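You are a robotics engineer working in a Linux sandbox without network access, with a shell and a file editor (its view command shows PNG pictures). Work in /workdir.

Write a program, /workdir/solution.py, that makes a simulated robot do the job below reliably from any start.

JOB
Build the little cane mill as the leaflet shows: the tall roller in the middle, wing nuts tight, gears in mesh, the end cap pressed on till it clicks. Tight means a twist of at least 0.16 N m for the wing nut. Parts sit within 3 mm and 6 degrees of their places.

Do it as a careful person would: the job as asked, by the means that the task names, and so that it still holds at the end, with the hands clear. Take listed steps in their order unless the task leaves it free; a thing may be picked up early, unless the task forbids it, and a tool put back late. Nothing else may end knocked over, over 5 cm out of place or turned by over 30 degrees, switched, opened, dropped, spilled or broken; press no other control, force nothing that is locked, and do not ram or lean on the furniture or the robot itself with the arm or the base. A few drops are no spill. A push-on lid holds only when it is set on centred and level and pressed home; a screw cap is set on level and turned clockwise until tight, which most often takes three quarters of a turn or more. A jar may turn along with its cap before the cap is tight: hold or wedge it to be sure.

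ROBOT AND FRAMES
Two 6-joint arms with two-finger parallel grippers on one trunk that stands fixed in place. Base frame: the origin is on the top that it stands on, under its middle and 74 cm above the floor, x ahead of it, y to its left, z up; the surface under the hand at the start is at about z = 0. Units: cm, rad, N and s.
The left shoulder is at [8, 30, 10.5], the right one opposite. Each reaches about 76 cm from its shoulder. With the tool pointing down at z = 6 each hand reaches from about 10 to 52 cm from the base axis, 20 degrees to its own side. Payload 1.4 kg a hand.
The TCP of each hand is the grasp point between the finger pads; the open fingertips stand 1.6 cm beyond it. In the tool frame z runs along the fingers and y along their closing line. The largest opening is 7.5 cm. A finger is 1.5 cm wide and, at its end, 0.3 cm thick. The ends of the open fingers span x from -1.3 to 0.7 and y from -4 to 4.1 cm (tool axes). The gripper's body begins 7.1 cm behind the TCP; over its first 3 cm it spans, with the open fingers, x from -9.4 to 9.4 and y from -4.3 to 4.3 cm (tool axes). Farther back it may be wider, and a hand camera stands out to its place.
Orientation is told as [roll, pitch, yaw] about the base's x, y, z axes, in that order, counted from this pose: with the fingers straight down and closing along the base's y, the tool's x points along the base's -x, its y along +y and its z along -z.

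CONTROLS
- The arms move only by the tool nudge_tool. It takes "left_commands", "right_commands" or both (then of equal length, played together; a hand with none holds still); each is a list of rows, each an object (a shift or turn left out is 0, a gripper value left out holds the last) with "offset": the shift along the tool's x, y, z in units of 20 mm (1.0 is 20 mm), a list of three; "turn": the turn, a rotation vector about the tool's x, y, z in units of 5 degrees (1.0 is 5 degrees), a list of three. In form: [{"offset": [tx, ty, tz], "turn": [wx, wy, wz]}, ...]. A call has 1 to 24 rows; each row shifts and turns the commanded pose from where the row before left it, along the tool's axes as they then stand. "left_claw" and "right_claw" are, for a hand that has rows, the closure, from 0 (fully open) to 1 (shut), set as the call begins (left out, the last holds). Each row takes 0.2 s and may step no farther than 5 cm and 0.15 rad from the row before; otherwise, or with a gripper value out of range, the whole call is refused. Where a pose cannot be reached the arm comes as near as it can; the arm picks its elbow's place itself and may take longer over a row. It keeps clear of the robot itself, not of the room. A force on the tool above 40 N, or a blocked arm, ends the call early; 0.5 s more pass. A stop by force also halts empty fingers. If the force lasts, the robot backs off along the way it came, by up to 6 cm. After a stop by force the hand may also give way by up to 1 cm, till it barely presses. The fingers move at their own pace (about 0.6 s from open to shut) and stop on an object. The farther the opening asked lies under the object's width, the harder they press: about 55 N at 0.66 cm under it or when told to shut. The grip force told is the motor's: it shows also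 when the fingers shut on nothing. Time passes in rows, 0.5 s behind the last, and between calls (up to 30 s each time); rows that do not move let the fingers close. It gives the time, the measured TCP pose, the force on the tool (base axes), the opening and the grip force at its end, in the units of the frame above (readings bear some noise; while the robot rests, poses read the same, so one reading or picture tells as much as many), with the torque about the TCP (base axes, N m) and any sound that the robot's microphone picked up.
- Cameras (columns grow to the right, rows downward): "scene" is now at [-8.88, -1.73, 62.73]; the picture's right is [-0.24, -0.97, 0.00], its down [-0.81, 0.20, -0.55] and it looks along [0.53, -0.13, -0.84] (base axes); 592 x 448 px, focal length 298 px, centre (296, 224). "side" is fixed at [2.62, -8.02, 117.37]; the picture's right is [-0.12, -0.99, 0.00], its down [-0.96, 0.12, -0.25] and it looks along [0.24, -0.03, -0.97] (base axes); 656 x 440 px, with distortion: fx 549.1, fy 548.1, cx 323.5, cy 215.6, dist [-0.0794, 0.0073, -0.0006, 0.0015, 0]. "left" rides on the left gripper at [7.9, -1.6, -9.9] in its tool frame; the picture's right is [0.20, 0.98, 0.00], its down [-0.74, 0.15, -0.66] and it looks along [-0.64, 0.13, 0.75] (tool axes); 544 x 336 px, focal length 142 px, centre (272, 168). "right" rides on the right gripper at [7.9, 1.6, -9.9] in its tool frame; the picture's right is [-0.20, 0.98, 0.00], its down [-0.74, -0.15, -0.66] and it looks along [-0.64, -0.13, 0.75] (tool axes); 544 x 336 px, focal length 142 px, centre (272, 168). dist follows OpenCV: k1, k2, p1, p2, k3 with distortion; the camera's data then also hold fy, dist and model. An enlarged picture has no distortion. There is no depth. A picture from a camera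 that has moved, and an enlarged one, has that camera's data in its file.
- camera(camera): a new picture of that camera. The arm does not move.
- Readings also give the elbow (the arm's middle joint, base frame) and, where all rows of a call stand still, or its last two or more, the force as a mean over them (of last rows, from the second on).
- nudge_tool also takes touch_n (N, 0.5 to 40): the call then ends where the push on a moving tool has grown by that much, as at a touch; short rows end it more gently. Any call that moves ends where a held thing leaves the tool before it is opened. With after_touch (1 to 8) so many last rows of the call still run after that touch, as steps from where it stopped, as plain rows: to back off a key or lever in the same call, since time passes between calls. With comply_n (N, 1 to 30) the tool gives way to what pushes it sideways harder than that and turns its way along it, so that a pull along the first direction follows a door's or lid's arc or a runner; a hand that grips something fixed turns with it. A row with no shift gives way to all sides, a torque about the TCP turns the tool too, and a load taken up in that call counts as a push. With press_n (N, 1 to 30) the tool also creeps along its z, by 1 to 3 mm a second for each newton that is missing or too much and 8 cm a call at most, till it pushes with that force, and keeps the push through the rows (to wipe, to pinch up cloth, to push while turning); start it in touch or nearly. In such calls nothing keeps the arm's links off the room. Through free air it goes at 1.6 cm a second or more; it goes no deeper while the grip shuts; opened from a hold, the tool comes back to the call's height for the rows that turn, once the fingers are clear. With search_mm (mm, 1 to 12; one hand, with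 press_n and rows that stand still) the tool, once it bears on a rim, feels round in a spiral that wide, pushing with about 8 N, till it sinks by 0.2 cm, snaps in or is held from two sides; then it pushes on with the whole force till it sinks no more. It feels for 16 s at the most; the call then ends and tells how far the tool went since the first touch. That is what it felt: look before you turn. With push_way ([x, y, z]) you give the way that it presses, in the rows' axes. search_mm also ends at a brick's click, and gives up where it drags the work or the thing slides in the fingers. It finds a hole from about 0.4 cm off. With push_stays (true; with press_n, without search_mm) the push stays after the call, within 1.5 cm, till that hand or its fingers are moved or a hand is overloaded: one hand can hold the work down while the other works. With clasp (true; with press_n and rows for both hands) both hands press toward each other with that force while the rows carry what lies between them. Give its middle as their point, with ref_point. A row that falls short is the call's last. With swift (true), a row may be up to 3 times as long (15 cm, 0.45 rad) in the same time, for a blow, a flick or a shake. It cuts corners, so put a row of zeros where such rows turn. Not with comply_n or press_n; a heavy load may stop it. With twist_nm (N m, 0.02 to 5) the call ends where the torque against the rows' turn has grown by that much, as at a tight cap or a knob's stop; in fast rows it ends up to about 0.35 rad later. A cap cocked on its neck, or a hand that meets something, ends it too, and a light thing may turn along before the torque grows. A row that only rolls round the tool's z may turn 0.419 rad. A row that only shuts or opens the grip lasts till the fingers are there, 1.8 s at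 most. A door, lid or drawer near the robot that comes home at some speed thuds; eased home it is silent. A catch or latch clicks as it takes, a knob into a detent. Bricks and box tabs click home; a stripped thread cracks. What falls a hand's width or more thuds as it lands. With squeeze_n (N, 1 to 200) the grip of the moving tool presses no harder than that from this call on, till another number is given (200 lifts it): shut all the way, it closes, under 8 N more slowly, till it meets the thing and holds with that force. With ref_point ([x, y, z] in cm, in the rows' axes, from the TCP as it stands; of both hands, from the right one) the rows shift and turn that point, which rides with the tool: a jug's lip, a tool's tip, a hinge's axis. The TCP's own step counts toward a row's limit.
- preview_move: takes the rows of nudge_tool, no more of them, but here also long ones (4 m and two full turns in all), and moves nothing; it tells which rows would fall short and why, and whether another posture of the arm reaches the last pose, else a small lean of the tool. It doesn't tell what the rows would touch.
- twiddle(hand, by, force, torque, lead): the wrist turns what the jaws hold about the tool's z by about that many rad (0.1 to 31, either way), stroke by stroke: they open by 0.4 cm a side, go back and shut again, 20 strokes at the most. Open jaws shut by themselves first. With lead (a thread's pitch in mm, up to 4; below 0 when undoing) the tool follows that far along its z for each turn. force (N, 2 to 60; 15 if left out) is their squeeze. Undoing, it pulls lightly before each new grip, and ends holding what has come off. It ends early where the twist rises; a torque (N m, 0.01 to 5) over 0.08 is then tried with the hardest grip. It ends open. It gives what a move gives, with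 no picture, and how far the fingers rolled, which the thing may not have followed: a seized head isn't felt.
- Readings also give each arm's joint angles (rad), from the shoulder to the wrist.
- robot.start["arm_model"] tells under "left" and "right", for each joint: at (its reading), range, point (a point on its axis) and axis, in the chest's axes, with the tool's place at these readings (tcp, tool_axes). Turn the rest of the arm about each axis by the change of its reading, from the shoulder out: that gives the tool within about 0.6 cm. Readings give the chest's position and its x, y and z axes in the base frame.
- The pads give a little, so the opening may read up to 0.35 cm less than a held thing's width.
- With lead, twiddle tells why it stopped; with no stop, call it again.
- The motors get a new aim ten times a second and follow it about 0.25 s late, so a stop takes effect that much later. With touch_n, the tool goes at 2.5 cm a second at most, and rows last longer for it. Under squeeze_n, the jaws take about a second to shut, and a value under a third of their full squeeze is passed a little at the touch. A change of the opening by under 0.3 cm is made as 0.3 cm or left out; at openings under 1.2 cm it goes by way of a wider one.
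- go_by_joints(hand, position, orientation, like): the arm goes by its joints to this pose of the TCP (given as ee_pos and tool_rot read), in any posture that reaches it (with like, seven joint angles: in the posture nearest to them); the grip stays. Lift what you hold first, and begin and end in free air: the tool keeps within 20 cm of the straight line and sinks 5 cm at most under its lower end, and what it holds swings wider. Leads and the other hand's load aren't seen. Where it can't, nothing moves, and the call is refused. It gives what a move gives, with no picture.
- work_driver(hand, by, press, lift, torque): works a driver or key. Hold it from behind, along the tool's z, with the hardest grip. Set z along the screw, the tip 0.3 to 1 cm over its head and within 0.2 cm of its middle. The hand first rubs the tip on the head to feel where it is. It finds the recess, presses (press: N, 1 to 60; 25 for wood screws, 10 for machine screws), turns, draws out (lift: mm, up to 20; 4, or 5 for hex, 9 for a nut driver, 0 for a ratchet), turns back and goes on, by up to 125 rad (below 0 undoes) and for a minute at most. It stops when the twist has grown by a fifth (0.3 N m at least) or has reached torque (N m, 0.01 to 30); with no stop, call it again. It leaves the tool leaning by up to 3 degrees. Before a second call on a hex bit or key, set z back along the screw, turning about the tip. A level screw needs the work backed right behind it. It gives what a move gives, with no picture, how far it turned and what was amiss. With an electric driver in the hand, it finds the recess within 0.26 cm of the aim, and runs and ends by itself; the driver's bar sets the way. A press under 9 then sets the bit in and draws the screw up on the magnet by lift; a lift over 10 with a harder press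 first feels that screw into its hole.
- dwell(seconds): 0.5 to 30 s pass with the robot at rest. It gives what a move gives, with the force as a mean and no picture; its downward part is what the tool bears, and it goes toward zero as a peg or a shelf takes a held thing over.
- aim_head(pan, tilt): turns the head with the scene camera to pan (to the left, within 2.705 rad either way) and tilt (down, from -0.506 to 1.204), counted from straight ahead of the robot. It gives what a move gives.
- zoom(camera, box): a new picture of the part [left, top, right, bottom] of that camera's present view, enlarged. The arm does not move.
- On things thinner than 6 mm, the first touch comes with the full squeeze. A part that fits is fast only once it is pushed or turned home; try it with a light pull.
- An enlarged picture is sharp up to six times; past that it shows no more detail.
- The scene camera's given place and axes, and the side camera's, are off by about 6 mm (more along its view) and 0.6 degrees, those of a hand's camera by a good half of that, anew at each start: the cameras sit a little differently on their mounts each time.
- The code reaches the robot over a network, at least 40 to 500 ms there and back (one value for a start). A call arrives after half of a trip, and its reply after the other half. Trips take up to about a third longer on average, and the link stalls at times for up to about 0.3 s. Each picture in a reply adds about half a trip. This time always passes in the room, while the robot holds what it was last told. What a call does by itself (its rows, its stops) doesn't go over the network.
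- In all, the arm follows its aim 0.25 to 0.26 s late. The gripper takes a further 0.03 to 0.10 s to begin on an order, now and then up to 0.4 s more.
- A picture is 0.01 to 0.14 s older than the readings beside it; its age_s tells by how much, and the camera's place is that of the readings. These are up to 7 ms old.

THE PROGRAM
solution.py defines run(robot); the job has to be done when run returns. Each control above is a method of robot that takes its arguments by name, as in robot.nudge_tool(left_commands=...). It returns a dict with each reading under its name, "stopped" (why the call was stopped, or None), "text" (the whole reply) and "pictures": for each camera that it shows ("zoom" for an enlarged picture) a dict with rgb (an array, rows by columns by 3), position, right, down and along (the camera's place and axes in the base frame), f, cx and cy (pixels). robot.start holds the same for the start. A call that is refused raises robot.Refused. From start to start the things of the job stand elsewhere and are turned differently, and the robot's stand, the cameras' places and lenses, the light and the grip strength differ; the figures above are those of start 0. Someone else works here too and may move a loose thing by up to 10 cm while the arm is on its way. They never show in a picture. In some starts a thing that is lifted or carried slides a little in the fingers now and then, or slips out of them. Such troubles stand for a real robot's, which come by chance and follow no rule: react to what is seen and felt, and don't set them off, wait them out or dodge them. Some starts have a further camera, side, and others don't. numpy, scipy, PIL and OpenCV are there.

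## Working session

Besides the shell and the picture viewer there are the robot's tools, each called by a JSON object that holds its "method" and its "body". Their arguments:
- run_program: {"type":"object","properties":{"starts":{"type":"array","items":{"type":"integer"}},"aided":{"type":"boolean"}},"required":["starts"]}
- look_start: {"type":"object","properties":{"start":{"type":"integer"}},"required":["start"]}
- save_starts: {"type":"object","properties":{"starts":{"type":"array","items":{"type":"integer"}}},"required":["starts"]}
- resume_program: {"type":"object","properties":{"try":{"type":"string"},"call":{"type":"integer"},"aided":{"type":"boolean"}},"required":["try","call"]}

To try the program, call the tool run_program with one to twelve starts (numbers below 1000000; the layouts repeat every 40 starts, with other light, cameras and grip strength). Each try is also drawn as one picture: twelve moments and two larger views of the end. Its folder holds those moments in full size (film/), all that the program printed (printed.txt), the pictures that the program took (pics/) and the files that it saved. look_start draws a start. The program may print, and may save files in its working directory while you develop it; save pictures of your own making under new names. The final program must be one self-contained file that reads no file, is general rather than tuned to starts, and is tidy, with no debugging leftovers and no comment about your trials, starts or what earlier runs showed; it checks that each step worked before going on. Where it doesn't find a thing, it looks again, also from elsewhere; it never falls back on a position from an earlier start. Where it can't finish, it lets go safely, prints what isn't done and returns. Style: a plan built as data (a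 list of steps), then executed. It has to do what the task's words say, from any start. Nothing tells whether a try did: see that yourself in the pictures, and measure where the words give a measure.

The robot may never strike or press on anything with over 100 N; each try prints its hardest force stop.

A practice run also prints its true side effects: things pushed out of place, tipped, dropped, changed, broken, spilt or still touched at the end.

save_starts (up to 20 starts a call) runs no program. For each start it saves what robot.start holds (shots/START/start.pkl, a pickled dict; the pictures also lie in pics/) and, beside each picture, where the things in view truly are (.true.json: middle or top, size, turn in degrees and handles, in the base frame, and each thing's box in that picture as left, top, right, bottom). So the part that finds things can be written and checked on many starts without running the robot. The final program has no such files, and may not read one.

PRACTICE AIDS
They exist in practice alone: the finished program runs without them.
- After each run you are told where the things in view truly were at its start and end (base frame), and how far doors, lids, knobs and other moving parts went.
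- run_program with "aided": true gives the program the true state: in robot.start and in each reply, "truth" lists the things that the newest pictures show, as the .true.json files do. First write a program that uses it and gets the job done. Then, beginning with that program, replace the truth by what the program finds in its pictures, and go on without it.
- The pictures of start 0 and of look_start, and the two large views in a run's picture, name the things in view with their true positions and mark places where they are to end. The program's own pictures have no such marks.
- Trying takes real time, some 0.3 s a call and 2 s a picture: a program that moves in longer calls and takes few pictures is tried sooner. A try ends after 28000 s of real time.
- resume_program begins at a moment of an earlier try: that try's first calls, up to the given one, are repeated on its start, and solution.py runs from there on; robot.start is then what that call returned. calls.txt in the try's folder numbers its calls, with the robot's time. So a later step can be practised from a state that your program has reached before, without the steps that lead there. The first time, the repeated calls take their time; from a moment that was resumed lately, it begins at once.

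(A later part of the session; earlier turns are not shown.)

```bash
cd /workdir && cat src/d_kit.py src/f_world.py
```

```text
# ---------------------------------------------------------------- the kit
# The world frame has its origin under the middle of the mill's foot, on the board; x points away
# from the spout. A part's frame has its origin at the bottom of its axis and z up, as it is built in.

TABLE = -1.2
BOARD = (-12.45, 20.55, -44.0, 44.0)
SHAFTS, STUDS, HOLDERS = (-5.0, 0.0, 5.0), (-10.8, 10.8), ((14.0, 20.0), (14.0, 29.0), (14.0, 38.0))
STUD_TOP, HUB_FLATS, HEX_PLAY = 12.9, 2.1, 8 * DEG


def at_height(outline, z):
    return [(*p, z) for p in outline]


def foot_shape():
    s = Shape(0.2, COLOURED)
    s.box(-5.8, 5.8, -12.8, 12.8, 0, 1.0, False)
    s.box(-8.5, -5.6, -1.6, 1.6, 0, 1.7, False)
    corners = np.array([(-5.8, -2), (-5.8, -12.8), (5.8, -12.8), (5.8, 12.8), (-5.8, 12.8), (-5.8, 2)])
    for a, b in zip(corners, corners[1:]):
        low, high = np.minimum(a, b) - 0.2, np.maximum(a, b) + 0.2
        s.box(low[0], high[0], low[1], high[1], 0, 2.0, False)
        s.rod((*a, 2.0), (*b, 2.0), 0.2, paint=OUTLINE)
    for y in SHAFTS:
        s.drum(1.7, 1.0, 2.5, (0, y), (False, True), False, 0.12)
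        s.circle(0.92, 2.35, (0, y), (1.07, 2.5), 0.12)
    for y in STUDS:
        s.drum(1.3, 1.0, 2.5, (0, y), (False, True), False, 0.12)
        s.drum(0.39, 2.5, STUD_TOP - 0.05, (0, y), (False, False))
        s.circle(0.3, STUD_TOP, (0, y))
    return s.finish()


def board_shape():
    s, (x0, x1, y0, y1) = Shape(0.5, COLOURED), BOARD
    for inset, z in ((0.22, 0.08), (0.0, -0.28)):
        s.loop(at_height([(x0 + inset, y0 + inset), (x1 - inset, y0 + inset), (x1 - inset, y1 - inset),
                          (x0 + inset, y1 - inset)], z))
    s.step = 0.2
    for at in HOLDERS:
        s.drum(2.2, 0, 2.1, at, (False, True))
        s.circle(0.61, 2.1, at)
    for y in (-8.0, 8.0):
        s.box(12.2, 17.8, y - 0.5, y + 0.5, 0, 0.8, False)
    return s.finish()


def slab_shape(rim=None):
    """The board's body, or only a rim of that width round it."""
    s, (x0, x1, y0, y1) = Shape(), BOARD
    for box in [(x0, x0 + rim, y0, y1), (x1 - rim, x1, y0, y1), (x0, x1, y0, y0 + rim), (x0, x1, y1 - rim, y1)] \
            if rim else [BOARD]:
        s.box(*box, TABLE, -0.1, False)
    return s.finish()


def leaflet_shape():
    s, section = Shape(0.6), [(0, 0), (14.9, 25.7), (19, 0)]
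    s.block([(x, -21, z) for x, z in section], [(x, 21, z) for x, z in section], False)
    s.loop([(0, -21, 0.1), (0, 21, 0.1), (14.9, 21, 25.7), (14.9, -21, 25.7)])
    return s.finish()


def heap_shape(radius):
    s = Shape()
    s.drum(radius, 0, 6.0)
    s.drum(0.65 * radius, 6.0, 11.0)
    return s.finish()


def bush_shape():
    s = Shape(0.08, COLOURED)
    s.drum(0.78, 0, 0.2, rims=(True, False), sides=False)
    s.drum(0.89, 0.11, 1.5)
    s.drum(1.39, 1.5, 2.3)
    s.circle(0.63, 0)
    s.circle(0.77, 2.3)
    s.circle(0.63, 2.13, mouth=(0.77, 2.3))
    return s.finish()


def roller_shape(top, tip=None, flutes=0):
    s = Shape(0.12)
    for at in polygon(2.34, flutes) if flutes else ():
        s.line((*at, 2.0), (*at, 8.5))
    s.drum(0.46, 0, 0.2, rims=(True, False), sides=False)
    s.drum(0.59, 0.13, 2.0)
    s.drum(2.34, 2.0, 8.5)
    s.drum(0.59, 8.5, 9.5)
    s.drum(0.54, 9.5, top - 0.15, rims=(False, False))
    s.drum(0.39, top - 0.2, top, rims=(False, True), sides=False)
    if tip:
        s.drum(0.29, top, tip)
    return s.finish()


def shaft_shape(top):
    """The six-sided upper end of a roller."""
    s = Shape(0.06)
    s.prism(polygon(0.577, 6), 9.5, top - 0.17, False)
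    for corner in polygon(0.577, 6):
        s.line((*corner, 9.6), (*corner, top - 0.17))
    s.loop(at_height(polygon(0.577, 6), top - 0.17))
    s.loop(at_height(polygon(0.41, 6), top))
    return s.finish()


def spacer_shape():
    s = Shape(0.1)
    s.drum(0.9, 0, 7.5)
    for z, depth in ((0, 0.15), (7.5, -0.15)):
        s.circle(0.44, z + depth, mouth=(0.6, z), step=0.05)
    return s.finish()


def bridge_shape():
    s = Shape(0.2, COLOURED)
    s.box(-2.3, 2.3, -12.5, 12.5, 0, 1.0)
    for y in SHAFTS + STUDS:
        s.circle(0.61 if y in SHAFTS else 0.4, 1.0, (0, y), step=0.1)
    return s.finish()


def nut_shape():
    s = Shape(0.06, COLOURED)
    s.drum(0.9, 0, 1.1)
    s.circle(0.42, 1.1)
    s.circle(0.42, 0)
    wing = [(0.7, 0.15), (1.35, 0.4), (2.08, 1.2), (2.07, 1.92), (1.59, 2.1), (0.67, 1.06)]
    for k in (1, -1):
        s.block([(k * x, -0.17, z) for x, z in wing], [(k * x, 0.17, z) for x, z in wing])
    return s.finish()


def gear_shape():
    s = Shape(0.1)
    s.drum(2.1, 0, 1.2, rims=(False, False), sides=False)
    s.drum(1.19, 1.2, 2.37, rims=(False, True))
    tooth = [(2.05, -0.275), (2.5, -0.235), (2.85, -0.085), (2.85, 0.085), (2.5, 0.235), (2.05, 0.275)]
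    for k in range(12):
        low, high = (apply(spin(k * 30 * DEG), at_height(tooth, z)) for z in (0, 1.2))
        s.block(low, high, False)
        for i in range(5):
            s.line(low[i], low[i + 1])
            s.line(high[i], high[i + 1])
        s.line(low[2], high[2])
        s.line(low[3], high[3])
        s.line(high[5], apply(spin(30 * DEG), high[0]))
    s.step = 0.04
    s.loop(at_height(polygon(0.612, 6), 2.4))
    s.loop(at_height(polygon(0.612, 6), 0))
    return s.finish()


def crank_shape():
    s = Shape(0.15, COLOURED)
    s.box(0.9, 13.9, -0.75, 0.75, 0.4, 1.2)
    s.drum(1.1, 1.2, 6.5, (13.3, 0))
    s.drum(0.78, 6.5, 7.0, (13.3, 0), (False, True), False)
    s.step = 0.07
    s.drum(1.2, 0, 1.6)
    s.loop(at_height(polygon(0.612, 6, 30 * DEG), 1.6))
    return s.finish()


def cap_shape():
    s = Shape(0.07, COLOURED)
    s.drum(1.1, 0, 1.21)
    s.drum(0.79, 1.2, 1.5, rims=(False, True), sides=False)
    s.circle(0.43, 0)
    return s.finish()


def plain_shape(*drums):
    s = Shape(0.3)
    for r, z0, z1 in drums:
        s.drum(r, z0, z1)
    return s.finish()


@dataclass
class Hold:
    """Where a part may be gripped: a point, the width there and the closing lines' headings (degrees)."""
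    point: tuple
    width: float
    headings: tuple = (0,)
    cost: float = 0.0


@dataclass(eq=False)
class Kind:
    """A kind of part. It looks the same after 1/turns of a turn round its axis (24: it is round).
    It may be found at these tilts or as it rests after a lay: let go at one tilt, it comes to a second, rolled by a third angle."""
    name: str
    count: int
    colour: str
    shape: Shape
    turns: int
    holds: list
    tilts: tuple
    lays: tuple = ((0, 0),)
    solid: Shape = None
    pattern: Shape = None
    weight: float = 0.0
    centre: tuple = (0, 0, 0.5)

    def __post_init__(self):
        self.solid, self.pattern = self.solid or self.shape, self.pattern or self.shape
        self.middle = self.shape.centre
        skin = np.vstack([self.solid.samples[:, :3]] + [self._skin(rod) for rod in self.solid.rods])
        self.skin = skin[np.unique(np.round(skin / 0.35), axis=0, return_index=True)[1]]

    def other_turns(self):
        """Turns round its axis that make it look different, the least first."""
        twelfths = sorted(range(-5, 7), key=abs) if self.turns < 24 else [0]
        return [k * math.pi / 6 / self.turns for k in twelfths]

    @staticmethod
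    def _skin(rod):
        rings = np.linspace(0, rod[6], max(2, round(rod[6] / 0.7)))
        return np.array([(*(rod[:2] + p), rod[2] + z) for z in rings for p in polygon(rod[7], round(6 + 6 * rod[7]))])


def along_axis(width, heights, cost=0.0):
    return [Hold((0, 0, z), width, cost=cost) for z in heights]


def roller_kind(name, count, top, tip, shaft_holds):
    holds = [Hold((0, 0, z), 4.65, cost=0.15 * abs(z - 5.4)) for z in (4.2, 5.4, 6.6, 7.7)]
    return Kind(name, count, "steel", roller_shape(top, tip), 24, holds + along_axis(1.1, shaft_holds, 3.5),
                (0, 90, 101, 80), ((90, 90),), pattern=roller_shape(top, tip, 12), weight=4.7, centre=(0, 0, 5.4))


SHAKY = 6.0
BUSH = Kind("bush", 3, "bronze", bush_shape(), 24, along_axis(2.8, [1.9]) + along_axis(1.8, [0.6], 0.3), (0, 180, 72, 90, 35),
            ((0, 0), (15, 0), (72, 72), (88, 72), (102, 72), (180, 180)))
SIDE_ROLLER = roller_kind("side roller", 2, 11.8, None, [10.6])
KING_ROLLER = roller_kind("king roller", 1, 14.2, 15.1, [10.8, 12.4])
SPACER = Kind("spacer", 2, "grey", spacer_shape(), 24, along_axis(1.8, [3.8, 5.0, 6.2]), (0, 90), ((0, 0), (90, 90)))
BRIDGE = Kind("bridge", 1, "red", bridge_shape(), 2,
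              [Hold((0, y, 0.5), 4.6, cost=0.15 * abs(y)) for y in (-4, -2.5, -1, 1, 2.5, 4)], (0,), weight=3.0)
NUT = Kind("wing nut", 2, "bronze", nut_shape(), 2,
           [Hold((0, 0, 0.7), 1.8, (90,)), Hold((0, 0, 1.55), 4.15, (0,), 0.6), Hold((0, 0, 1.55), 4.05, (-16, 16), SHAKY),
            Hold((1.6, 0, 1.5), 0.35, (90, 270), 0.5)],
           (0, 25, 48, 90, 125, 180), ((0, 0), (15, 0), (28, 0), (40, 0), (90, 90, 19), (90, 90, -19), (85, 90),
                                       (100, 90), (125, 125), (155, 125), (48, 48, 90), (75, 48, 90)))
GEAR = Kind("gear", 3, "black", gear_shape(), 6, [Hold((0, 0, 2.0), 2.35, (30,)), Hold((0, 0, 0.6), 5.6, (15, 45), SHAKY)],
            (0, 16, 180, 145), ((0, 0), *((*lay, roll) for lay in ((25, 0), (50, 0), (90, 90)) for roll in (15, -15))),
            solid=plain_shape((2.85, 0, 1.2), (1.2, 1.2, 2.4)))
CRANK = Kind("crank", 1, "red", crank_shape(), 1,
             [Hold((x, 0, 0.8), 1.5, (90, 270), 0.25 * (x - 2.2)) for x in (2.2, 3.0, 4.2, 6.0)]
             + [Hold((13.3, 0, z), 2.2, (0, 180), SHAKY) for z in (4.0, 5.5)],
             (0,), ((0, 0), (12, 0), (12, 0, 180), (90, 90), (90, 90, 180)))
CAP = Kind("end cap", 1, "yellow", cap_shape(), 24, along_axis(2.2, [0.5, 0.9]), (0, 180, 90, 45),
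           ((0, 0), (20, 0), (90, 90), (78, 90), (102, 90), (180, 180)))
KINDS = [BRIDGE, CRANK, GEAR, BUSH, NUT, CAP, KING_ROLLER, SIDE_ROLLER, SPACER]

FOOT_SHAPE, BOARD_SHAPE, LEAFLET_SHAPE = foot_shape(), board_shape(), leaflet_shape()
SLAB_SHAPE, RIM_SHAPE = slab_shape(), slab_shape(0.45)
SHAFT_SHAPES = {SIDE_ROLLER.name: shaft_shape(11.8), KING_ROLLER.name: shaft_shape(14.2)}


def ground(pts):
    """The height of the foot's tray, the board or the table under points."""
    x0, x1, y0, y1 = BOARD
    x, y = pts[..., 0], pts[..., 1]
    return np.where((x > x0) & (x < x1) & (y > y0) & (y < y1), 1.0 * ((abs(x) < 5.8) & (abs(y) < 12.8)), TABLE)


def ground_distance(pts):
    x0, x1, y0, y1 = BOARD
    x, y, z = pts[..., 0], pts[..., 1], pts[..., 2]
    beyond = np.maximum(np.maximum(x0 - x, x - x1), np.maximum(y0 - y, y - y1))
    to_board = np.where(beyond > 0, np.hypot(beyond, np.maximum(z, 0)), z)
    return np.minimum(to_board, z - TABLE)


def resting(kind, R, xy):
    """The pose of a part with that orientation and its middle over xy, let down on the board or table."""
    T = pose(np.array([xy[0], xy[1], 0.0]) - R @ kind.middle, R)
    skin = apply(T, kind.skin)
    return shifted(T, Z * (ground(skin) - skin[:, 2]).max())


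# ---------------------------------------------------------------- what stands where, and room to move

FAR = 3.0


@dataclass(eq=False)
class Part:
    """A part at T. Once it is built in it has a seat, and may be known by a finer shape than its kind's.
    Misses are the hands and tool poses with which it has been gripped in vain; home is where it was last taken from."""
    kind: Kind
    T: np.ndarray
    seat: np.ndarray = None
    detail: Shape = None
    misses: tuple = ()
    home: np.ndarray = None
    tight: bool = False

    @property
    def middle(self):
        return apply(self.T, self.kind.middle)

    @property
    def tilt(self):
        return angle_between(self.T[:3, 2], Z)


class World:
    def __init__(self):
        self.parts, self.lost, self.leads, self.arms, self.mill = [], [], [], {}, np.eye(4)
        self.board, self.stand = (BOARD_SHAPE, np.eye(4)), []
        self.bystanders = [self.board]

    def lose(self, part):
        self.parts.remove(part)
        self.lost.append(part)

    def with_parts(self, parts):
        other = copy.copy(self)
        other.parts = parts
        return other

    def move_mill(self, T):
        for part in self.seated():
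            part.T, part.seat = T @ inv(self.mill) @ part.T, T @ inv(self.mill) @ part.seat
        self.mill = T

    def seated(self, *kinds):
        return [p for p in self.parts if p.seat is not None and (not kinds or p.kind in kinds)]

    def seated_at(self, seat, *kinds):
        return min(self.seated(*kinds), key=lambda p: np.linalg.norm(p.seat[:2, 3] - seat[:2, 3]))

    def loose(self, kind=None):
        return [p for p in self.parts if p.seat is None and (kind is None or p.kind is kind)]

    def missing(self, kinds=KINDS):
        return [kind for kind in kinds if sum(p.kind is kind for p in self.parts) < kind.count]

    def is_open(self, seat, kind, parts):
        """Whether none of these parts stands over the seat of a part of that kind."""
        over = [(p.kind.solid, p.T) for p in parts if p.T[2, 3] > seat[2, 3] + 0.1 and p.kind is not kind]
        return self.distance_to(seat[:3, 3] + np.outer(np.arange(0, 18, 0.5), Z), over).min() > 0.3

    def open_leads(self, kinds):
        """Where the pictures have hinted at a missing part, the likeliest first."""
        leads = []
        for _, part in sorted(self.leads, key=lambda lead: -lead[0]):
            if part.kind in self.missing(kinds) and all(np.linalg.norm(part.middle - p.middle) > 1.5 for p in self.parts + leads):
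                leads.append(part)
        return leads

    def set_stand(self, T):
        """Place the robot, whose own base frame has the pose T."""
        trunk = Shape()
        trunk.rod((0, 0, 0), (0, 0, 10), 6.0)
        trunk.rod((0, 0, 8), (-10, 0, 70), 4.0)
        for shoulder in ARM_BASE.values():
            trunk.rod(shoulder * (1, 1, 0), shoulder + 4 * Z, 4.5)
        self.stand = [(trunk.finish(), T)]
        for arm in self.arms.values():
            arm.stand = T

    def solids(self, without=(), fixtures=True):
        """Everything but the arms, as (shape, pose) pairs."""
        held = [arm.held for arm in self.arms.values()]
        parts = [(p.kind.solid, p.T) for p in self.parts if p not in without and p not in held]
        return parts + [(FOOT_SHAPE, self.mill)] + self.bystanders if fixtures else parts

    def covers(self, without=()):
        return self.solids(without) + [(SLAB_SHAPE, np.eye(4))]

    def distance(self, pts, solids, reach=FAR):
        return np.minimum(ground_distance(pts), self.distance_to(pts, solids, reach))

    @staticmethod
    def distance_to(pts, solids, reach=FAR):
        """How far points (n, 3) lie from the solids; true up to `reach` (a number, or one for each)."""
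        best = np.full(len(pts), 99.0)
        if not len(pts):
            return best
        low, high, most = pts.min(0), pts.max(0), np.max(reach)
        reach = np.broadcast_to(reach, len(pts))
        for shape, T in solids:
            centre, half = apply(T, shape.centre), np.abs(T[:3, :3]) @ shape.half
            if (centre + half + most < low).any() or (centre - half - most > high).any():
                continue
            near = np.flatnonzero(pts[:, 2] < centre[2] + half[2] + reach)
            for axis in (1, 0):
                near = near[abs(pts[near, axis] - centre[axis]) < half[axis] + reach[near]]
            for some in np.array_split(near, len(near) // 20000 + 1) if len(near) else ():
                best[some] = np.minimum(best[some], shape.distance(apply(inv(T), pts[some])))
        return best

    def clearance(self, T, balls, solids, reach=FAR):
        """For each pose (n, 4, 4) of a set of balls, the least gap between them and the solids."""
        pts = balls[:, :3] @ T[:, :3, :3].transpose(0, 2, 1) + T[:, None, :3, 3]
        radii = np.tile(balls[:, 3], len(T))
        gaps = self.distance(pts.reshape(-1, 3), solids, radii + reach) - radii
        return np.minimum(gaps.reshape(len(T), len(balls)).min(1, initial=reach), reach)

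    def arm_clearance(self, arm, q, opening, without=(), load=None, reach=FAR):
        """For readings (n, 6), the least gap round the arm, its hand and the balls that it carries."""
        points, axes, T = arm.chain(q)
        solids = self.solids(without) + self.stand
        balls = hand_balls(arm.side, round(opening, 1))
        gaps = self.clearance(T, balls if load is None else np.vstack([balls, load]), solids, reach)
        for (a, b, r), count in zip(link_ends(points, axes)[2:], (5, 3, 3)):
            pts = np.linspace(a, b, count).reshape(-1, 3)
            gaps = np.minimum(gaps, self.distance(pts, solids, r + reach).reshape(count, len(q)).min(0) - r)
        return np.minimum(gaps, arm.room(q, opening))

    @staticmethod
    def load_of(arm):
        """Balls round the part that an arm holds, in the tool's frame."""
        skin = apply(arm.in_hand, arm.held.kind.skin[::2]) if arm.held else np.zeros((0, 3))
        return np.column_stack([skin, np.full(len(skin), 0.1)])

    def find_path(self, arm, goal):
        """Joint readings from where the arm is to the goal, clear of everything."""
        start, opening, load, rng = arm.q, arm.opening, self.load_of(arm), np.random.default_rng(1)
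        ends = np.array([start, goal])
        end_gaps, end_places = self.arm_clearance(arm, ends, opening, load=load), arm.tool_at(ends)[:, :3, 3]
        most_droop = max(0.11, arm.droop(ends).max() + 0.02)

        def length(path):
            return float(np.linalg.norm(np.diff(path, axis=0) * [45, 45, 35, 20, 18, 8], axis=1).sum())

        def room_to_spare(q):
            away = np.linalg.norm(arm.tool_at(q)[:, None, :3, 3] - end_places, axis=-1)
            needed = np.minimum((end_gaps - 0.2 * abs(end_gaps) - 0.1 + growth * away).min(1), margin)
            return np.minimum(self.arm_clearance(arm, q, opening, load=load) - needed, most_droop - arm.droop(q))

        def free(a, b):
            q = np.linspace(a, b, math.ceil(length([a, b])) + 2)
            return room_to_spare(q[len(q) // 8::len(q) // 4 + 1]).min() > 0 and room_to_spare(q).min() > 0

        def onward(path, spread):
            """Steps up or aside from the end of a path, those that gain the most room first."""
            q, T = path[-1], arm.tool_at(path[-1])
            lifted, room = arm.joints(np.array([shifted(T, Z * height) for height in (2.5, 5, 8, 12)]))
            lifts = rng.uniform(0, 1 + 3 * spread, (24, 1)) * [0, -0.5, -0.2, 0.1, 0, 0]
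            vias = np.clip(q + lifts + rng.normal(0, spread, (24, 6)), JOINT_LOW + 0.1, JOINT_HIGH - 0.1)
            vias = np.vstack([lifted[room > 0.03], vias[vias[:, 2] > 0.6]])
            gains = 25 * self.arm_clearance(arm, vias, opening, load=load) + 10 * spread * arm.tool_at(vias)[:, 2, 3].clip(0, 35)
            return [(length(path + [via]) - gain, path + [via]) for via, gain in zip(vias, gains)]

        def grown(paths, spread):
            some = paths[:1] + paths[1:][-6::2] + [paths[i] for i in rng.integers(0, len(paths), len(paths) // 10)]
            longer = sorted((pair for path in some for pair in onward(path, spread)), key=lambda pair: pair[0])
            return list(itertools.islice((path for _, path in longer[:40] if free(*path[-2:])), 6))

        def straightened(path):
            for i in range(1, len(path) - 1):
                if free(path[i - 1], path[i + 1]):
                    return straightened(path[:i] + path[i + 1:])
            return path

        for growth, margin, rounds in ((0.3, 2.2, 1), (0.12, 1.5, 1), (0.04, 0.8, 3)):
            firsts, lasts = [[start]], [[goal]]
            for spread in (None, *(0.04, 0.15, 0.3, 0.45) * rounds):
                known = len(firsts), len(lasts)
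                if spread:
                    firsts, lasts = firsts + grown(firsts, spread), lasts + grown(lasts, spread)
                pairs = [(a, b) for i, a in enumerate(firsts) for j, b in enumerate(lasts)
                         if not spread or i >= known[0] or j >= known[1]]
                for a, b in sorted(pairs, key=lambda ab: length(ab[0] + ab[1][::-1]))[:200]:
                    if free(a[-1], b[-1]):
                        return straightened(a + b[::-1])
        raise Trouble(f"no free way for the {arm.side} arm")
```

```bash
cd /workdir && cat src/g_eyes.py
```

```text
# ---------------------------------------------------------------- telling the parts in pictures

HUES = {"red": (-16, 10), "bronze": (12, 41), "yellow": (43, 85)}


def ramp(x, zero, one):
    return np.clip((x - zero) / (one - zero), 0, 1)


def grey_of(rgb):
    """The colour that grey things have in a picture."""
    pixels = rgb[::3, ::3, :3].reshape(-1, 3).astype(np.float32)
    dull = pixels[np.ptp(pixels, axis=1) < 0.4 * pixels.max(1)]
    return np.maximum(np.median(dull if len(dull) else pixels, 0), 20)


def colour_share(view, colour):
    """How much each pixel looks like that colour, from 0 to 1."""
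    balanced = cv2.GaussianBlur(view.rgb.astype(np.float32), (0, 0), 0.8) / view.grey
    hue, vividness, light = cv2.split(cv2.cvtColor(balanced.astype(np.float32), cv2.COLOR_RGB2HSV))
    if colour == "black":
        return ramp(light, 0.8, 0.5) * ramp(vividness * light, 0.25, 0.15)
    hue, (low, high) = (hue + 60) % 360 - 60, HUES[colour]
    return ramp(vividness, 0.3, 0.5) * ramp(light, 0.08, 0.2) * ramp(hue, low - 4, low + 4) * ramp(hue, high + 4, high - 4)


def edge_field(view, blur, known, margin=2):
    """At each pixel, twice the angle of the edge there, as a vector as long as the edge is clear,
    and whether anything but the known solids may show there."""
    image = view.level(max(0.7, 0.4 * blur))
    gx, gy = (cv2.Sobel(image, cv2.CV_32F, dx, 1 - dx, scale=max(1.0, 0.4 * blur) / 8) for dx in (1, 0))
    xx, yy, xy = (cv2.transform(product, np.ones((1, 3))) for product in (gx * gx, gy * gy, gx * gy))
    power = xx + yy + (0.9 + 0.014 * image[..., 0]) ** 2
    shows = ~silhouette(view, known, 2) & ~silhouette(view, view.covers, margin)
    return cv2.GaussianBlur(np.dstack([xx - yy, 2 * xy, power]) * (shows / power)[..., None], (0, 0), blur)


def silhouette(view, solids, grow=0):
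    mask = np.zeros(view.rgb.shape[:2], np.uint8)
    for shape, T in solids:
        M = inv(view.C) @ T
        for hull in shape.hulls:
            seen = apply(M, hull)
            if seen[:, 2].max() > 1:
                corners = np.clip(view.pixels(seen), -9000, 9000).round().astype(np.int32)
                cv2.fillConvexPoly(mask, cv2.convexHull(corners), 1)
    return (cv2.dilate(mask, np.ones((2 * grow + 1,) * 2, np.uint8)) if grow else mask) > 0


def sample(image, uv):
    return cv2.remap(image.astype(np.float32, copy=False), uv.astype(np.float32), None, cv2.INTER_LINEAR)


def match(view, field, shape, T, offsets):
    """How well a shape's edges agree with an edge field at T moved by each offset, the share of them that may show,
    and their length."""
    sighting = Sighting(view, shape, [T], most=90, pitch=0.25 * view.scale(T[:3, 3]))
    _, uv, normals, _ = sighting.trace(False)
    if len(uv) < 8:
        return np.zeros(len(offsets)), np.zeros(len(offsets)), 0.0
    middle = apply(T, shape.centre)
    uv, shifts = uv.astype(np.float32), (view.project(middle + offsets) - view.project(middle)).astype(np.float32)
    got = cv2.remap(field, shifts[:, :1] + uv[:, 0], shifts[:, 1:] + uv[:, 1], cv2.INTER_NEAREST)
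    weights = np.zeros((len(uv), 3, 2), np.float32)
    weights[:, 0, 0], weights[:, 1, 0], weights[:, 2, 1] = normals[:, 0] ** 2 - normals[:, 1] ** 2, 2 * normals.prod(1), 1
    return *(got.reshape(len(offsets), -1) @ weights.reshape(-1, 2) / len(uv)).T, sighting.length


def orientations(kind):
    """The ways in which a part may lie, in steps that shift its ends by a few mm."""
    step = min(0.5 / kind.shape.radius, 25 * DEG)

    def steps(span, size):
        return np.linspace(0, span, max(1, round(span / size)), endpoint=False)

    rolls = steps(2 * math.pi / kind.turns, min(step, 10 * DEG if kind is GEAR else 1)) if kind.turns < 24 else [0.0]
    tilted = [rot(Z * azimuth) @ rot(Y * tilt * DEG) @ rot(Z * (roll - azimuth)) for tilt in kind.tilts
              for azimuth in steps(2 * math.pi * (tilt % 180 > 0), step / max(math.sin(tilt * DEG), 0.3))
              for roll in (rolls[:3] if kind is GEAR else rolls)]
    return tilted + [rot(Z * azimuth) @ rot(X * rest * DEG) @ rot(Z * sum(roll) * DEG)
                     for _, rest, *roll in kind.lays if rest not in kind.tilts for azimuth in steps(2 * math.pi, step)]


def guesses(kind, views, point, reach, known, count=5):
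    """The poses near a point at which a part's edges best agree with the views."""
    fields = [edge_field(view, 0.09 * view.scale(point), known) for view in views]
    line = np.arange(-reach, reach + 0.01, 0.1 + 0.03 * reach)
    grid = np.stack(np.meshgrid(line, line), -1).reshape(-1, 2)
    grid = grid[np.linalg.norm(grid, axis=1) <= reach]
    grids = [grid @ view.C[:3, :2].T for view in views]
    found = []
    for R in orientations(kind):
        T = resting(kind, R, point)
        middle, merit = apply(T, kind.middle), 0.0
        A, b = np.diag([0.001, 0.001, 0.03]), np.zeros(3)
        sights = []
        for view, field, offsets in zip(views, fields, grids):
            agreement, _, length = match(view, field, kind.pattern, T, offsets)
            if agreement.max() > 0.12:
                best = offsets[agreement.argmax()]
                ray = unit(middle + best - view.C[:3, 3])
                across = np.eye(3) - np.outer(ray, ray)
                A, b = A + across, b + across @ best
                merit += (agreement.max() - 0.12) * length
                sights.append((across, best, length))
        shift = np.linalg.solve(A, b)
        merit -= sum(0.1 * length * min(np.linalg.norm(across @ (shift - best)) / 0.3, 2) ** 2
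                     for across, best, length in sights)
        found.append((merit, shifted(T, shift)))
    kept = []
    for _, T in sorted(found, key=lambda pair: -pair[0]):
        if len(kept) < count and all(unlikeness(kind, T, other) > 0.4 for other in kept):
            kept.append(T)
    return kept


def unlikeness(kind, A, B):
    """By how much (cm) two poses of a part differ in the room that they take."""
    return float(kind.shape.distance(apply(inv(A) @ B, kind.skin)).max())


def evidence(kind, fit, T, others):
    """How much of the pictures a fitted part explains."""
    total = sum((support - 0.22) * s.length for support, s in zip(fit.support, fit.sightings))
    if kind.colour in HUES or kind.colour == "black":
        for view in (s.view for s in fit.sightings):
            inside = silhouette(view, [(kind.shape, T)]) & ~silhouette(view, others + view.covers)
            total += 1.5 * (colour_share(view, kind.colour)[inside] - 0.4).sum() / view.scale(T[:3, 3]) ** 2
    return total


def fit_part(kind, views, T, covers, shift=0.25, turn=None, scales=(1.0, 0.3, 0.0)):
    turn = min(8.0, 20.0 / kind.shape.radius) if turn is None else turn
    unknown = Unknown(T, shift, turn, about=apply(T, kind.middle))
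    cameras = {view: [Unknown(view.C, 0.2, 0.001)] for view in views if view.camera in ARM_BASE and len(views) > 1}
    sightings = [Sighting(view, kind.shape, [unknown], cameras.get(view), covers, 300) for view in views]
    fit = Fit(sightings, sum(cameras.values(), [unknown]))
    return fit.run(scales), unknown.T


def identify(world, kinds, views, point, reach):
    """The part near a point that best explains the views, with the fit's score and the evidence for it."""
    covers, known, tried = world.covers(), world.solids(fixtures=False), []
    rigid = known + [solid for solid in world.bystanders if solid[0] is LEAFLET_SHAPE]
    for kind in kinds:
        for T in guesses(kind, views, point, reach, known):
            fit, T = fit_part(kind, views, T, covers)
            skin = apply(T, kind.skin)
            amiss = max(-world.distance(skin, rigid).min(), world.distance(skin, world.solids()).min())
            tried.append((evidence(kind, fit, T, covers) - 15 * max(amiss - 0.4, 0), fit.score, Part(kind, T)))
    return max(tried, key=lambda entry: entry[0])


# ---------------------------------------------------------------- the cameras

AREA = (-28.0, 36.0, -56.0, 58.0)
SEARCHES = [[BRIDGE, CRANK], [BUSH, NUT], [CAP], [KING_ROLLER, SIDE_ROLLER], [GEAR], [SPACER]]


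class Eyes:
    def __init__(self, link, world):
        self.link, self.world, self.lenses = link, world, link.robot.start["pictures"]
        self.fixes = {camera: np.eye(4) for camera in self.lenses if camera not in world.arms}
        self.greys = {}

    def place(self, camera):
        if camera in self.fixes:
            return self.fixes[camera] @ camera_pose(self.lenses[camera])
        return self.world.arms[camera].camera_at(self.world.arms[camera].q)

    def shoot(self, camera, point, height):
        """An enlarged picture that spans about so many cm from top to bottom round a point."""
        lens, C = self.lenses[camera], self.place(camera)
        size, seen = np.array(lens["rgb"].shape[1::-1]), apply(inv(C), point)
        depth = max(seen[2], 1.0)
        flat = seen[:2] / depth
        k1, k2 = lens["dist"][:2] if lens.get("dist") is not None else (0.0, 0.0)
        middle = lens["f"] * flat * (1 + k1 * (flat @ flat) + k2 * (flat @ flat) ** 2) + (lens["cx"], lens["cy"])
        half = size / 2 * np.clip(height * lens["f"] / depth / size[1], 1 / 6, 0.98)
        middle = np.clip(middle, half, size - half)
        picture = self.link.call("zoom", camera=camera, box=[*(middle - half), *(middle + half)])["pictures"]["zoom"]
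        if camera not in self.greys or height > 30:
            self.greys[camera] = grey_of(picture["rgb"])
        covers = [cover for arm in self.world.arms.values() for cover in arm.covers(camera != arm.side)]
        return View(picture, C, camera, covers, self.greys[camera])

    def shoot_fixed(self, point, height):
        return [self.shoot(camera, point, height) for camera in self.fixes]

    def close_ups(self, arm):
        """A function that takes pictures of a point with this hand's camera and the fixed ones."""
        return lambda point, height: [self.shoot(arm.side, point, height)] + self.shoot_fixed(point, height)

    def find_mill(self):
        """Set the world frame on the mill's foot, and put the fixed cameras right by it."""
        view = self.shoot("scene", np.array([33.0, -10.0, 2.0]), 90.0)
        xy = np.stack(np.meshgrid(np.arange(10, 62, 0.25), np.arange(-55, 45, 0.25), indexing="ij"), -1)
        red = sample(colour_share(view, "red"), view.project(np.dstack([xy, 0 * xy[..., 0] + 2.7]))) > 0.5
        red = cv2.morphologyEx(ndimage.binary_fill_holes(red).astype(np.uint8), cv2.MORPH_OPEN, np.ones((26, 26), np.uint8))
        labels, count = ndimage.label(red)
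        if not count:
            raise Trouble("the mill's foot is not in sight")
        patch = xy[labels == 1 + np.bincount(labels[red > 0] - 1).argmax()]
        long_way = np.linalg.eigh(np.cov(patch.T))[1][:, 1]
        guess = pose([*patch.mean(0), -TABLE], rot(Z * wrap(heading(long_way) - math.pi / 2, math.pi)))
        for camera in list(self.fixes):
            tiles = [self.shoot(camera, apply(guess, (4, y, 2)), 47.0) for y in (36, -35, 0)]
            mill, (score, _) = max(((T, (fit.score, fit)) for T, fit in (self._fit_mill(tiles, guess, k) for k in (1, 1.7))),
                                   key=lambda entry: entry[1][0])
            self.fixes[camera] = inv(mill)
            if score < 0.28:
                del self.fixes[camera]
        if not self.fixes:
            raise Trouble("the mill's foot can't be made out")
        mills = [inv(fix) for fix in self.fixes.values()]
        mill = pose(np.mean([T[:3, 3] for T in mills], 0), rot(Z * np.mean([heading(T[:3, 0]) for T in mills])))
        mill[2, 3] = -TABLE
        self.world.set_stand(inv(mill))

    @staticmethod
    def _fit_mill(tiles, guess, spread):
        mill = Unknown(guess, 1.0 * spread, [0.8, 0.8, 1.5 * spread])
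        sightings = [Sighting(view, shape, [mill], most=400) for view in tiles for shape in (FOOT_SHAPE, BOARD_SHAPE)]
        fit = Fit(sightings, [mill]).run((1.0, 0.5, 0.2, 0.05, 0.0))
        return mill.T, fit

    def _follow_foot(self, views, spread):
        """Move the mill to where its foot shows. Returns how clearly it does."""
        world = self.world
        for doubt in (spread, 0.3):
            mill, covers = Unknown(world.mill, [doubt, doubt, 0.01], [0.01, 0.01, 4 * doubt]), world.solids(fixtures=False)
            fit = Fit([Sighting(view, FOOT_SHAPE, [mill], covers=covers) for view in views], [mill]).run((1.0, 0.5, 0.2, 0.0, 0.0))
            far, turn = gap(mill.T, world.mill)
            say("mill %.2f" % fit.score, fit.counts, mill.T[:3, 3], "%.2f" % (heading(mill.T[:3, 0]) / DEG))  # DEV
            if far + 10 * turn < 0.2:
                break
            world.move_mill(mill.T)
        return fit.score * (sum(fit.counts) > 150)

    def check_mill(self):
        """See whether the foot has shifted on the board. Returns the topmost parts in it that don't show where they should."""
        world, before = self.world, self.world.mill
        views = self.shoot_fixed(before[:3, 3] + 4 * Z, 28.0)
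        for spread in (0.3, 1.0, 2.5):
            if self._follow_foot(views, spread) > 0.35 + 0.03 * spread:
                break
            world.move_mill(before)
        return [part for part in world.seated() if world.is_open(part.seat, part.kind, world.parts) and self.is_absent(part, views)]

    def is_absent(self, part, views):
        fit, T = fit_part(part.kind, views, part.T, self.world.covers([part]), 0.15, 2.0)
        if part.seat is None or fit.score < 0.35 and sum(fit.counts) > 60: say("   still", part.kind.name, "%.2f" % fit.score, fit.counts, apply(T, part.kind.middle) - part.middle)  # DEV
        return sum(fit.counts) > 60 and fit.score < 0.3

    def find_turn(self, part, shape, period):
        """See how a seated part is turned, by a shape on it that repeats after so many degrees."""
        views, covers = self.shoot_fixed(apply(part.seat, shape.centre), 8.0), self.world.covers([part])
        tried = []
        for turn in range(-period // 2, period // 2, period // 6):
            place = Unknown(part.seat @ spin(turn * DEG), [0.1, 0.1, 0.04], [0.01, 0.01, period / 15])
            cameras = [Unknown(view.C, 0.05, 0.001) for view in views]
            fit = Fit([Sighting(view, shape, [place], [camera], covers, pitch=1.0) for view, camera in zip(views, cameras)],
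                      [place] + cameras).run((1.0, 0.3, 0.0, 0.0))
            tried.append((fit.score, rotvec(inv(part.seat) @ place.T)[2], fit))
        score, turn, fit = max(tried, key=lambda entry: entry[0])
        part.T = part.seat = part.seat @ spin(turn)
        say("turn", part.kind.name, ["%.0f:%.2f" % (t[1] / DEG, t[0]) for t in tried], "-> %.1f" % (wrap(heading(part.T[:3, 0]), 60 * DEG) / DEG), fit.counts)  # DEV
        show("turn", fit)  # DEV
        return heading((inv(self.world.mill) @ part.T)[:3, 0])

    def check_parts(self):
        """Look again at the loose parts, and forget those that aren't where they were."""
        for part in self.world.loose():
            if self.is_absent(part, self.shoot_fixed(part.middle, 2 * part.kind.shape.radius + 6)):
                self.world.lose(part)

    def tiles(self):
        return [view for x in (-10.0, 14.0) for y in (37, -35, 1) for view in self.shoot_fixed(np.array([x, y, 2.0]), 48.0)]

    def find_bystanders(self, tiles):
        """The leaflet and the cloth, which the arms keep clear of."""
        views = self.shoot_fixed(np.array([28.0, 0.0, 10.0]), 50.0)
        fits = []
        for x in (21.0, 24.0):
            stand = Unknown(pose((x, 0, TABLE)), [2.0, 3.0, 0.05], [0.1, 0.1, 4.0])
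            fit = Fit([Sighting(view, LEAFLET_SHAPE, [stand]) for view in views], [stand]).run((1.0, 0.5, 0.2, 0.05, 0.0))
            fits.append((fit.score, stand.T))
        score, T = max(fits, key=lambda pair: pair[0])
        self.world.bystanders.append((LEAFLET_SHAPE, T))
        xy = area_grid(0.5, 10.0)
        yellow = self._cue(tiles, lambda view: colour_share(view, "yellow"), xy, 2.5, [])
        labels, count = ndimage.label(ndimage.binary_opening(yellow > 0.4, iterations=3))
        for patch in (xy[labels == label] for label in range(1, count + 1)):
            if len(patch) > 150:
                centre = cv2.minEnclosingCircle(patch.astype(np.float32))[0]
                self.world.bystanders.append((heap_shape(0.5 + 0.5 * math.sqrt(len(patch) / math.pi)), pose((*centre, TABLE))))
        return score

    def _cue(self, views, paint, xy, height, known):
        """What the views' paint shows at that height over each place, leaving out what is known."""
        pts = np.dstack([xy, ground(xy) + height])
        total, weight = 0.0, 1e-6
        for view in views:
            uv = view.project(pts)
            seen = view.inside(uv) & (sample(silhouette(view, view.covers, 12), uv) < 0.5)
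            total = total + seen * sample(paint(view) * ~silhouette(view, known, 2), uv)
            weight = weight + seen
        return total / weight

    def _template_cue(self, views, kind, xy):
        """For each place, how well the best of a few poses of a part agrees with the views, and its height."""
        solids = self.world.solids()
        known = self.world.solids(fixtures=False) + [(FOOT_SHAPE, self.world.mill), (RIM_SHAPE, np.eye(4))]
        fields = [edge_field(view, 0.16 * view.scale(np.zeros(3)), known, 25) for view in views]
        girth = kind.shape.half[0]
        best, heights = np.zeros(xy.shape[:2]), np.zeros(xy.shape[:2])
        turns = [np.eye(3)] + [rot(Z * azimuth * DEG) @ rot(Y * 90 * DEG) for azimuth in range(0, 180, 20)]
        for i, j in itertools.product(range(0, xy.shape[0], 40), range(0, xy.shape[1], 40)):
            patch, cells = xy[i:i + 40, j:j + 40], np.s_[i:i + 40, j:j + 40]
            centre = np.array([*patch.mean((0, 1)), 0.0])
            offsets = np.dstack([patch, ground(patch)]).reshape(-1, 3) - centre
            pairs = nearest_views(views, fields, centre)
            for R in turns if pairs else ():
                height = -((kind.skin - kind.middle) @ R[2]).min()
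                T = pose(centre + Z * height - R @ kind.middle, R)
                agreement, share = np.transpose([match(view, field, kind.pattern, T, offsets)[:2] for view, field in pairs], (1, 0, 2))
                each = agreement / np.sqrt(np.maximum(share, 0.3))
                core = apply(T, kind.middle + np.outer((-1, 1), Z) * (3.0 - girth))[:, None] + offsets
                fits = World.distance_to(core.reshape(-1, 3), solids).reshape(2, -1).min(0) > girth - 1.2
                got = (fits * (each.mean(0) + each.max(0)) / 2).reshape(patch.shape[:2])
                heights[cells] = np.where(got > best[cells], height, heights[cells])
                best[cells] = np.maximum(got, best[cells])
        return best, heights

    def candidates(self, views, kind):
        """Points where the views seem to show such a part that isn't known yet, the likeliest first."""
        xy, height = area_grid(0.3), 1.2
        if kind.colour in ("steel", "grey"):
            cue, height = self._template_cue(views, kind, xy)
            least = 0.15
        else:
            in_tray = kind.colour != "red" and any(part.kind.colour == kind.colour for part in self.world.lost)
            known = [solid for solid in self.world.solids() if not in_tray or solid[0] is not FOOT_SHAPE] + [(RIM_SHAPE, np.eye(4))]
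            blur, least = {"red": (4.0, 0.04), "black": (1.3, 0.4)}.get(kind.colour, (0.7, 0.06))
            cue = self._cue(views, lambda view: colour_share(view, kind.colour), xy, height, known)
            cue = ndimage.gaussian_filter(cue, blur / 0.3)
        peaks = (cue == ndimage.maximum_filter(cue, 11)) & (cue > least)
        pts = np.dstack([xy, ground(xy) + height])[peaks][np.argsort(-cue[peaks])]
        return pts[self.world.distance(pts, self.world.solids()) > 0.4]

    def name_part(self, kinds, close_up, point, enough=9.0):
        """Look for a missing part at a point. If one is clearly there, it is known from now on; if a hint of one, it is a lead."""
        size = max(kind.shape.radius for kind in kinds)
        worth, score, part = identify(self.world, self.world.missing(kinds), close_up(point, 2 * size + 6), point, 1.2 + 0.25 * size)
        say("  ", point, part.kind.name, "score %.2f worth %.1f" % (score, worth), part.middle, "%.0f" % (part.tilt / DEG))  # DEV
        if score > 0.36 and worth > enough:
            self.world.parts.append(part)
            return True
        if score > 0.26 and worth > 4:
            self.world.leads.append((worth, part))
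        return False

    def sort_rollers(self):
        """Of the loose rollers, the one that shows the most of a long shaft is the tall one."""
        world, readings = self.world, []
        rollers = world.loose(KING_ROLLER) + world.loose(SIDE_ROLLER)
        for roller in rollers if world.loose(KING_ROLLER) and len(rollers) == 3 else ():
            views, covers = self.shoot_fixed(apply(roller.T, 7 * Z), 24.0), world.covers([roller])
            ends = [roller.T, roller.T @ pose(10.5 * Z, rot(X * math.pi))][:1 + (roller.tilt > 45 * DEG)]
            best = {}
            for kind in (KING_ROLLER, SIDE_ROLLER):
                fits = [fit_part(kind, views, T, covers, 0.15, 2.0) for T in ends]
                best[kind] = max(((evidence(kind, fit, T, covers), T) for fit, T in fits), key=lambda pair: pair[0])
            readings.append((best[KING_ROLLER][0] - best[SIDE_ROLLER][0], roller, best))
        for rank, (_, roller, best) in enumerate(sorted(readings, key=lambda reading: -reading[0])):
            say("sort", roller.kind.name, roller.middle, ["%.1f" % v[0] for v in best.values()])  # DEV
            roller.kind = SIDE_ROLLER if rank else KING_ROLLER
            roller.T = best[roller.kind][1]

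    def survey(self, views, close_up):
        """Find the parts that aren't known yet; close_up(point, height) gives views of a point."""
        for kinds in SEARCHES:
            checked, points = [], None
            while self.world.missing(kinds) and len(checked) < 13:
                if points is None:
                    points = list(self.candidates(views, kinds[-1]))
                points = [p for p in points if all(np.linalg.norm(p - q) > 1.5 for q in checked)]
                if not points:
                    break
                checked.append(points[0])
                if self.name_part(kinds, close_up, points[0]):
                    points = None


def area_grid(pitch, margin=0.0):
    x0, x1, y0, y1 = AREA
    return np.stack(np.meshgrid(np.arange(x0, x1 + margin, pitch), np.arange(y0, y1, pitch), indexing="ij"), -1)


def nearest_views(views, fields, point):
    """For each camera, the view that has the point nearest to its middle, with its field."""
    best = {}
    for view, field in zip(views, fields):
        off = np.abs(view.project(np.array(point)) / view.size - 0.5).max()
        if off < best.get(view.camera, (0.55,))[0]:
            best[view.camera] = (off, view, field)
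    return [entry[1:] for entry in best.values()]
```

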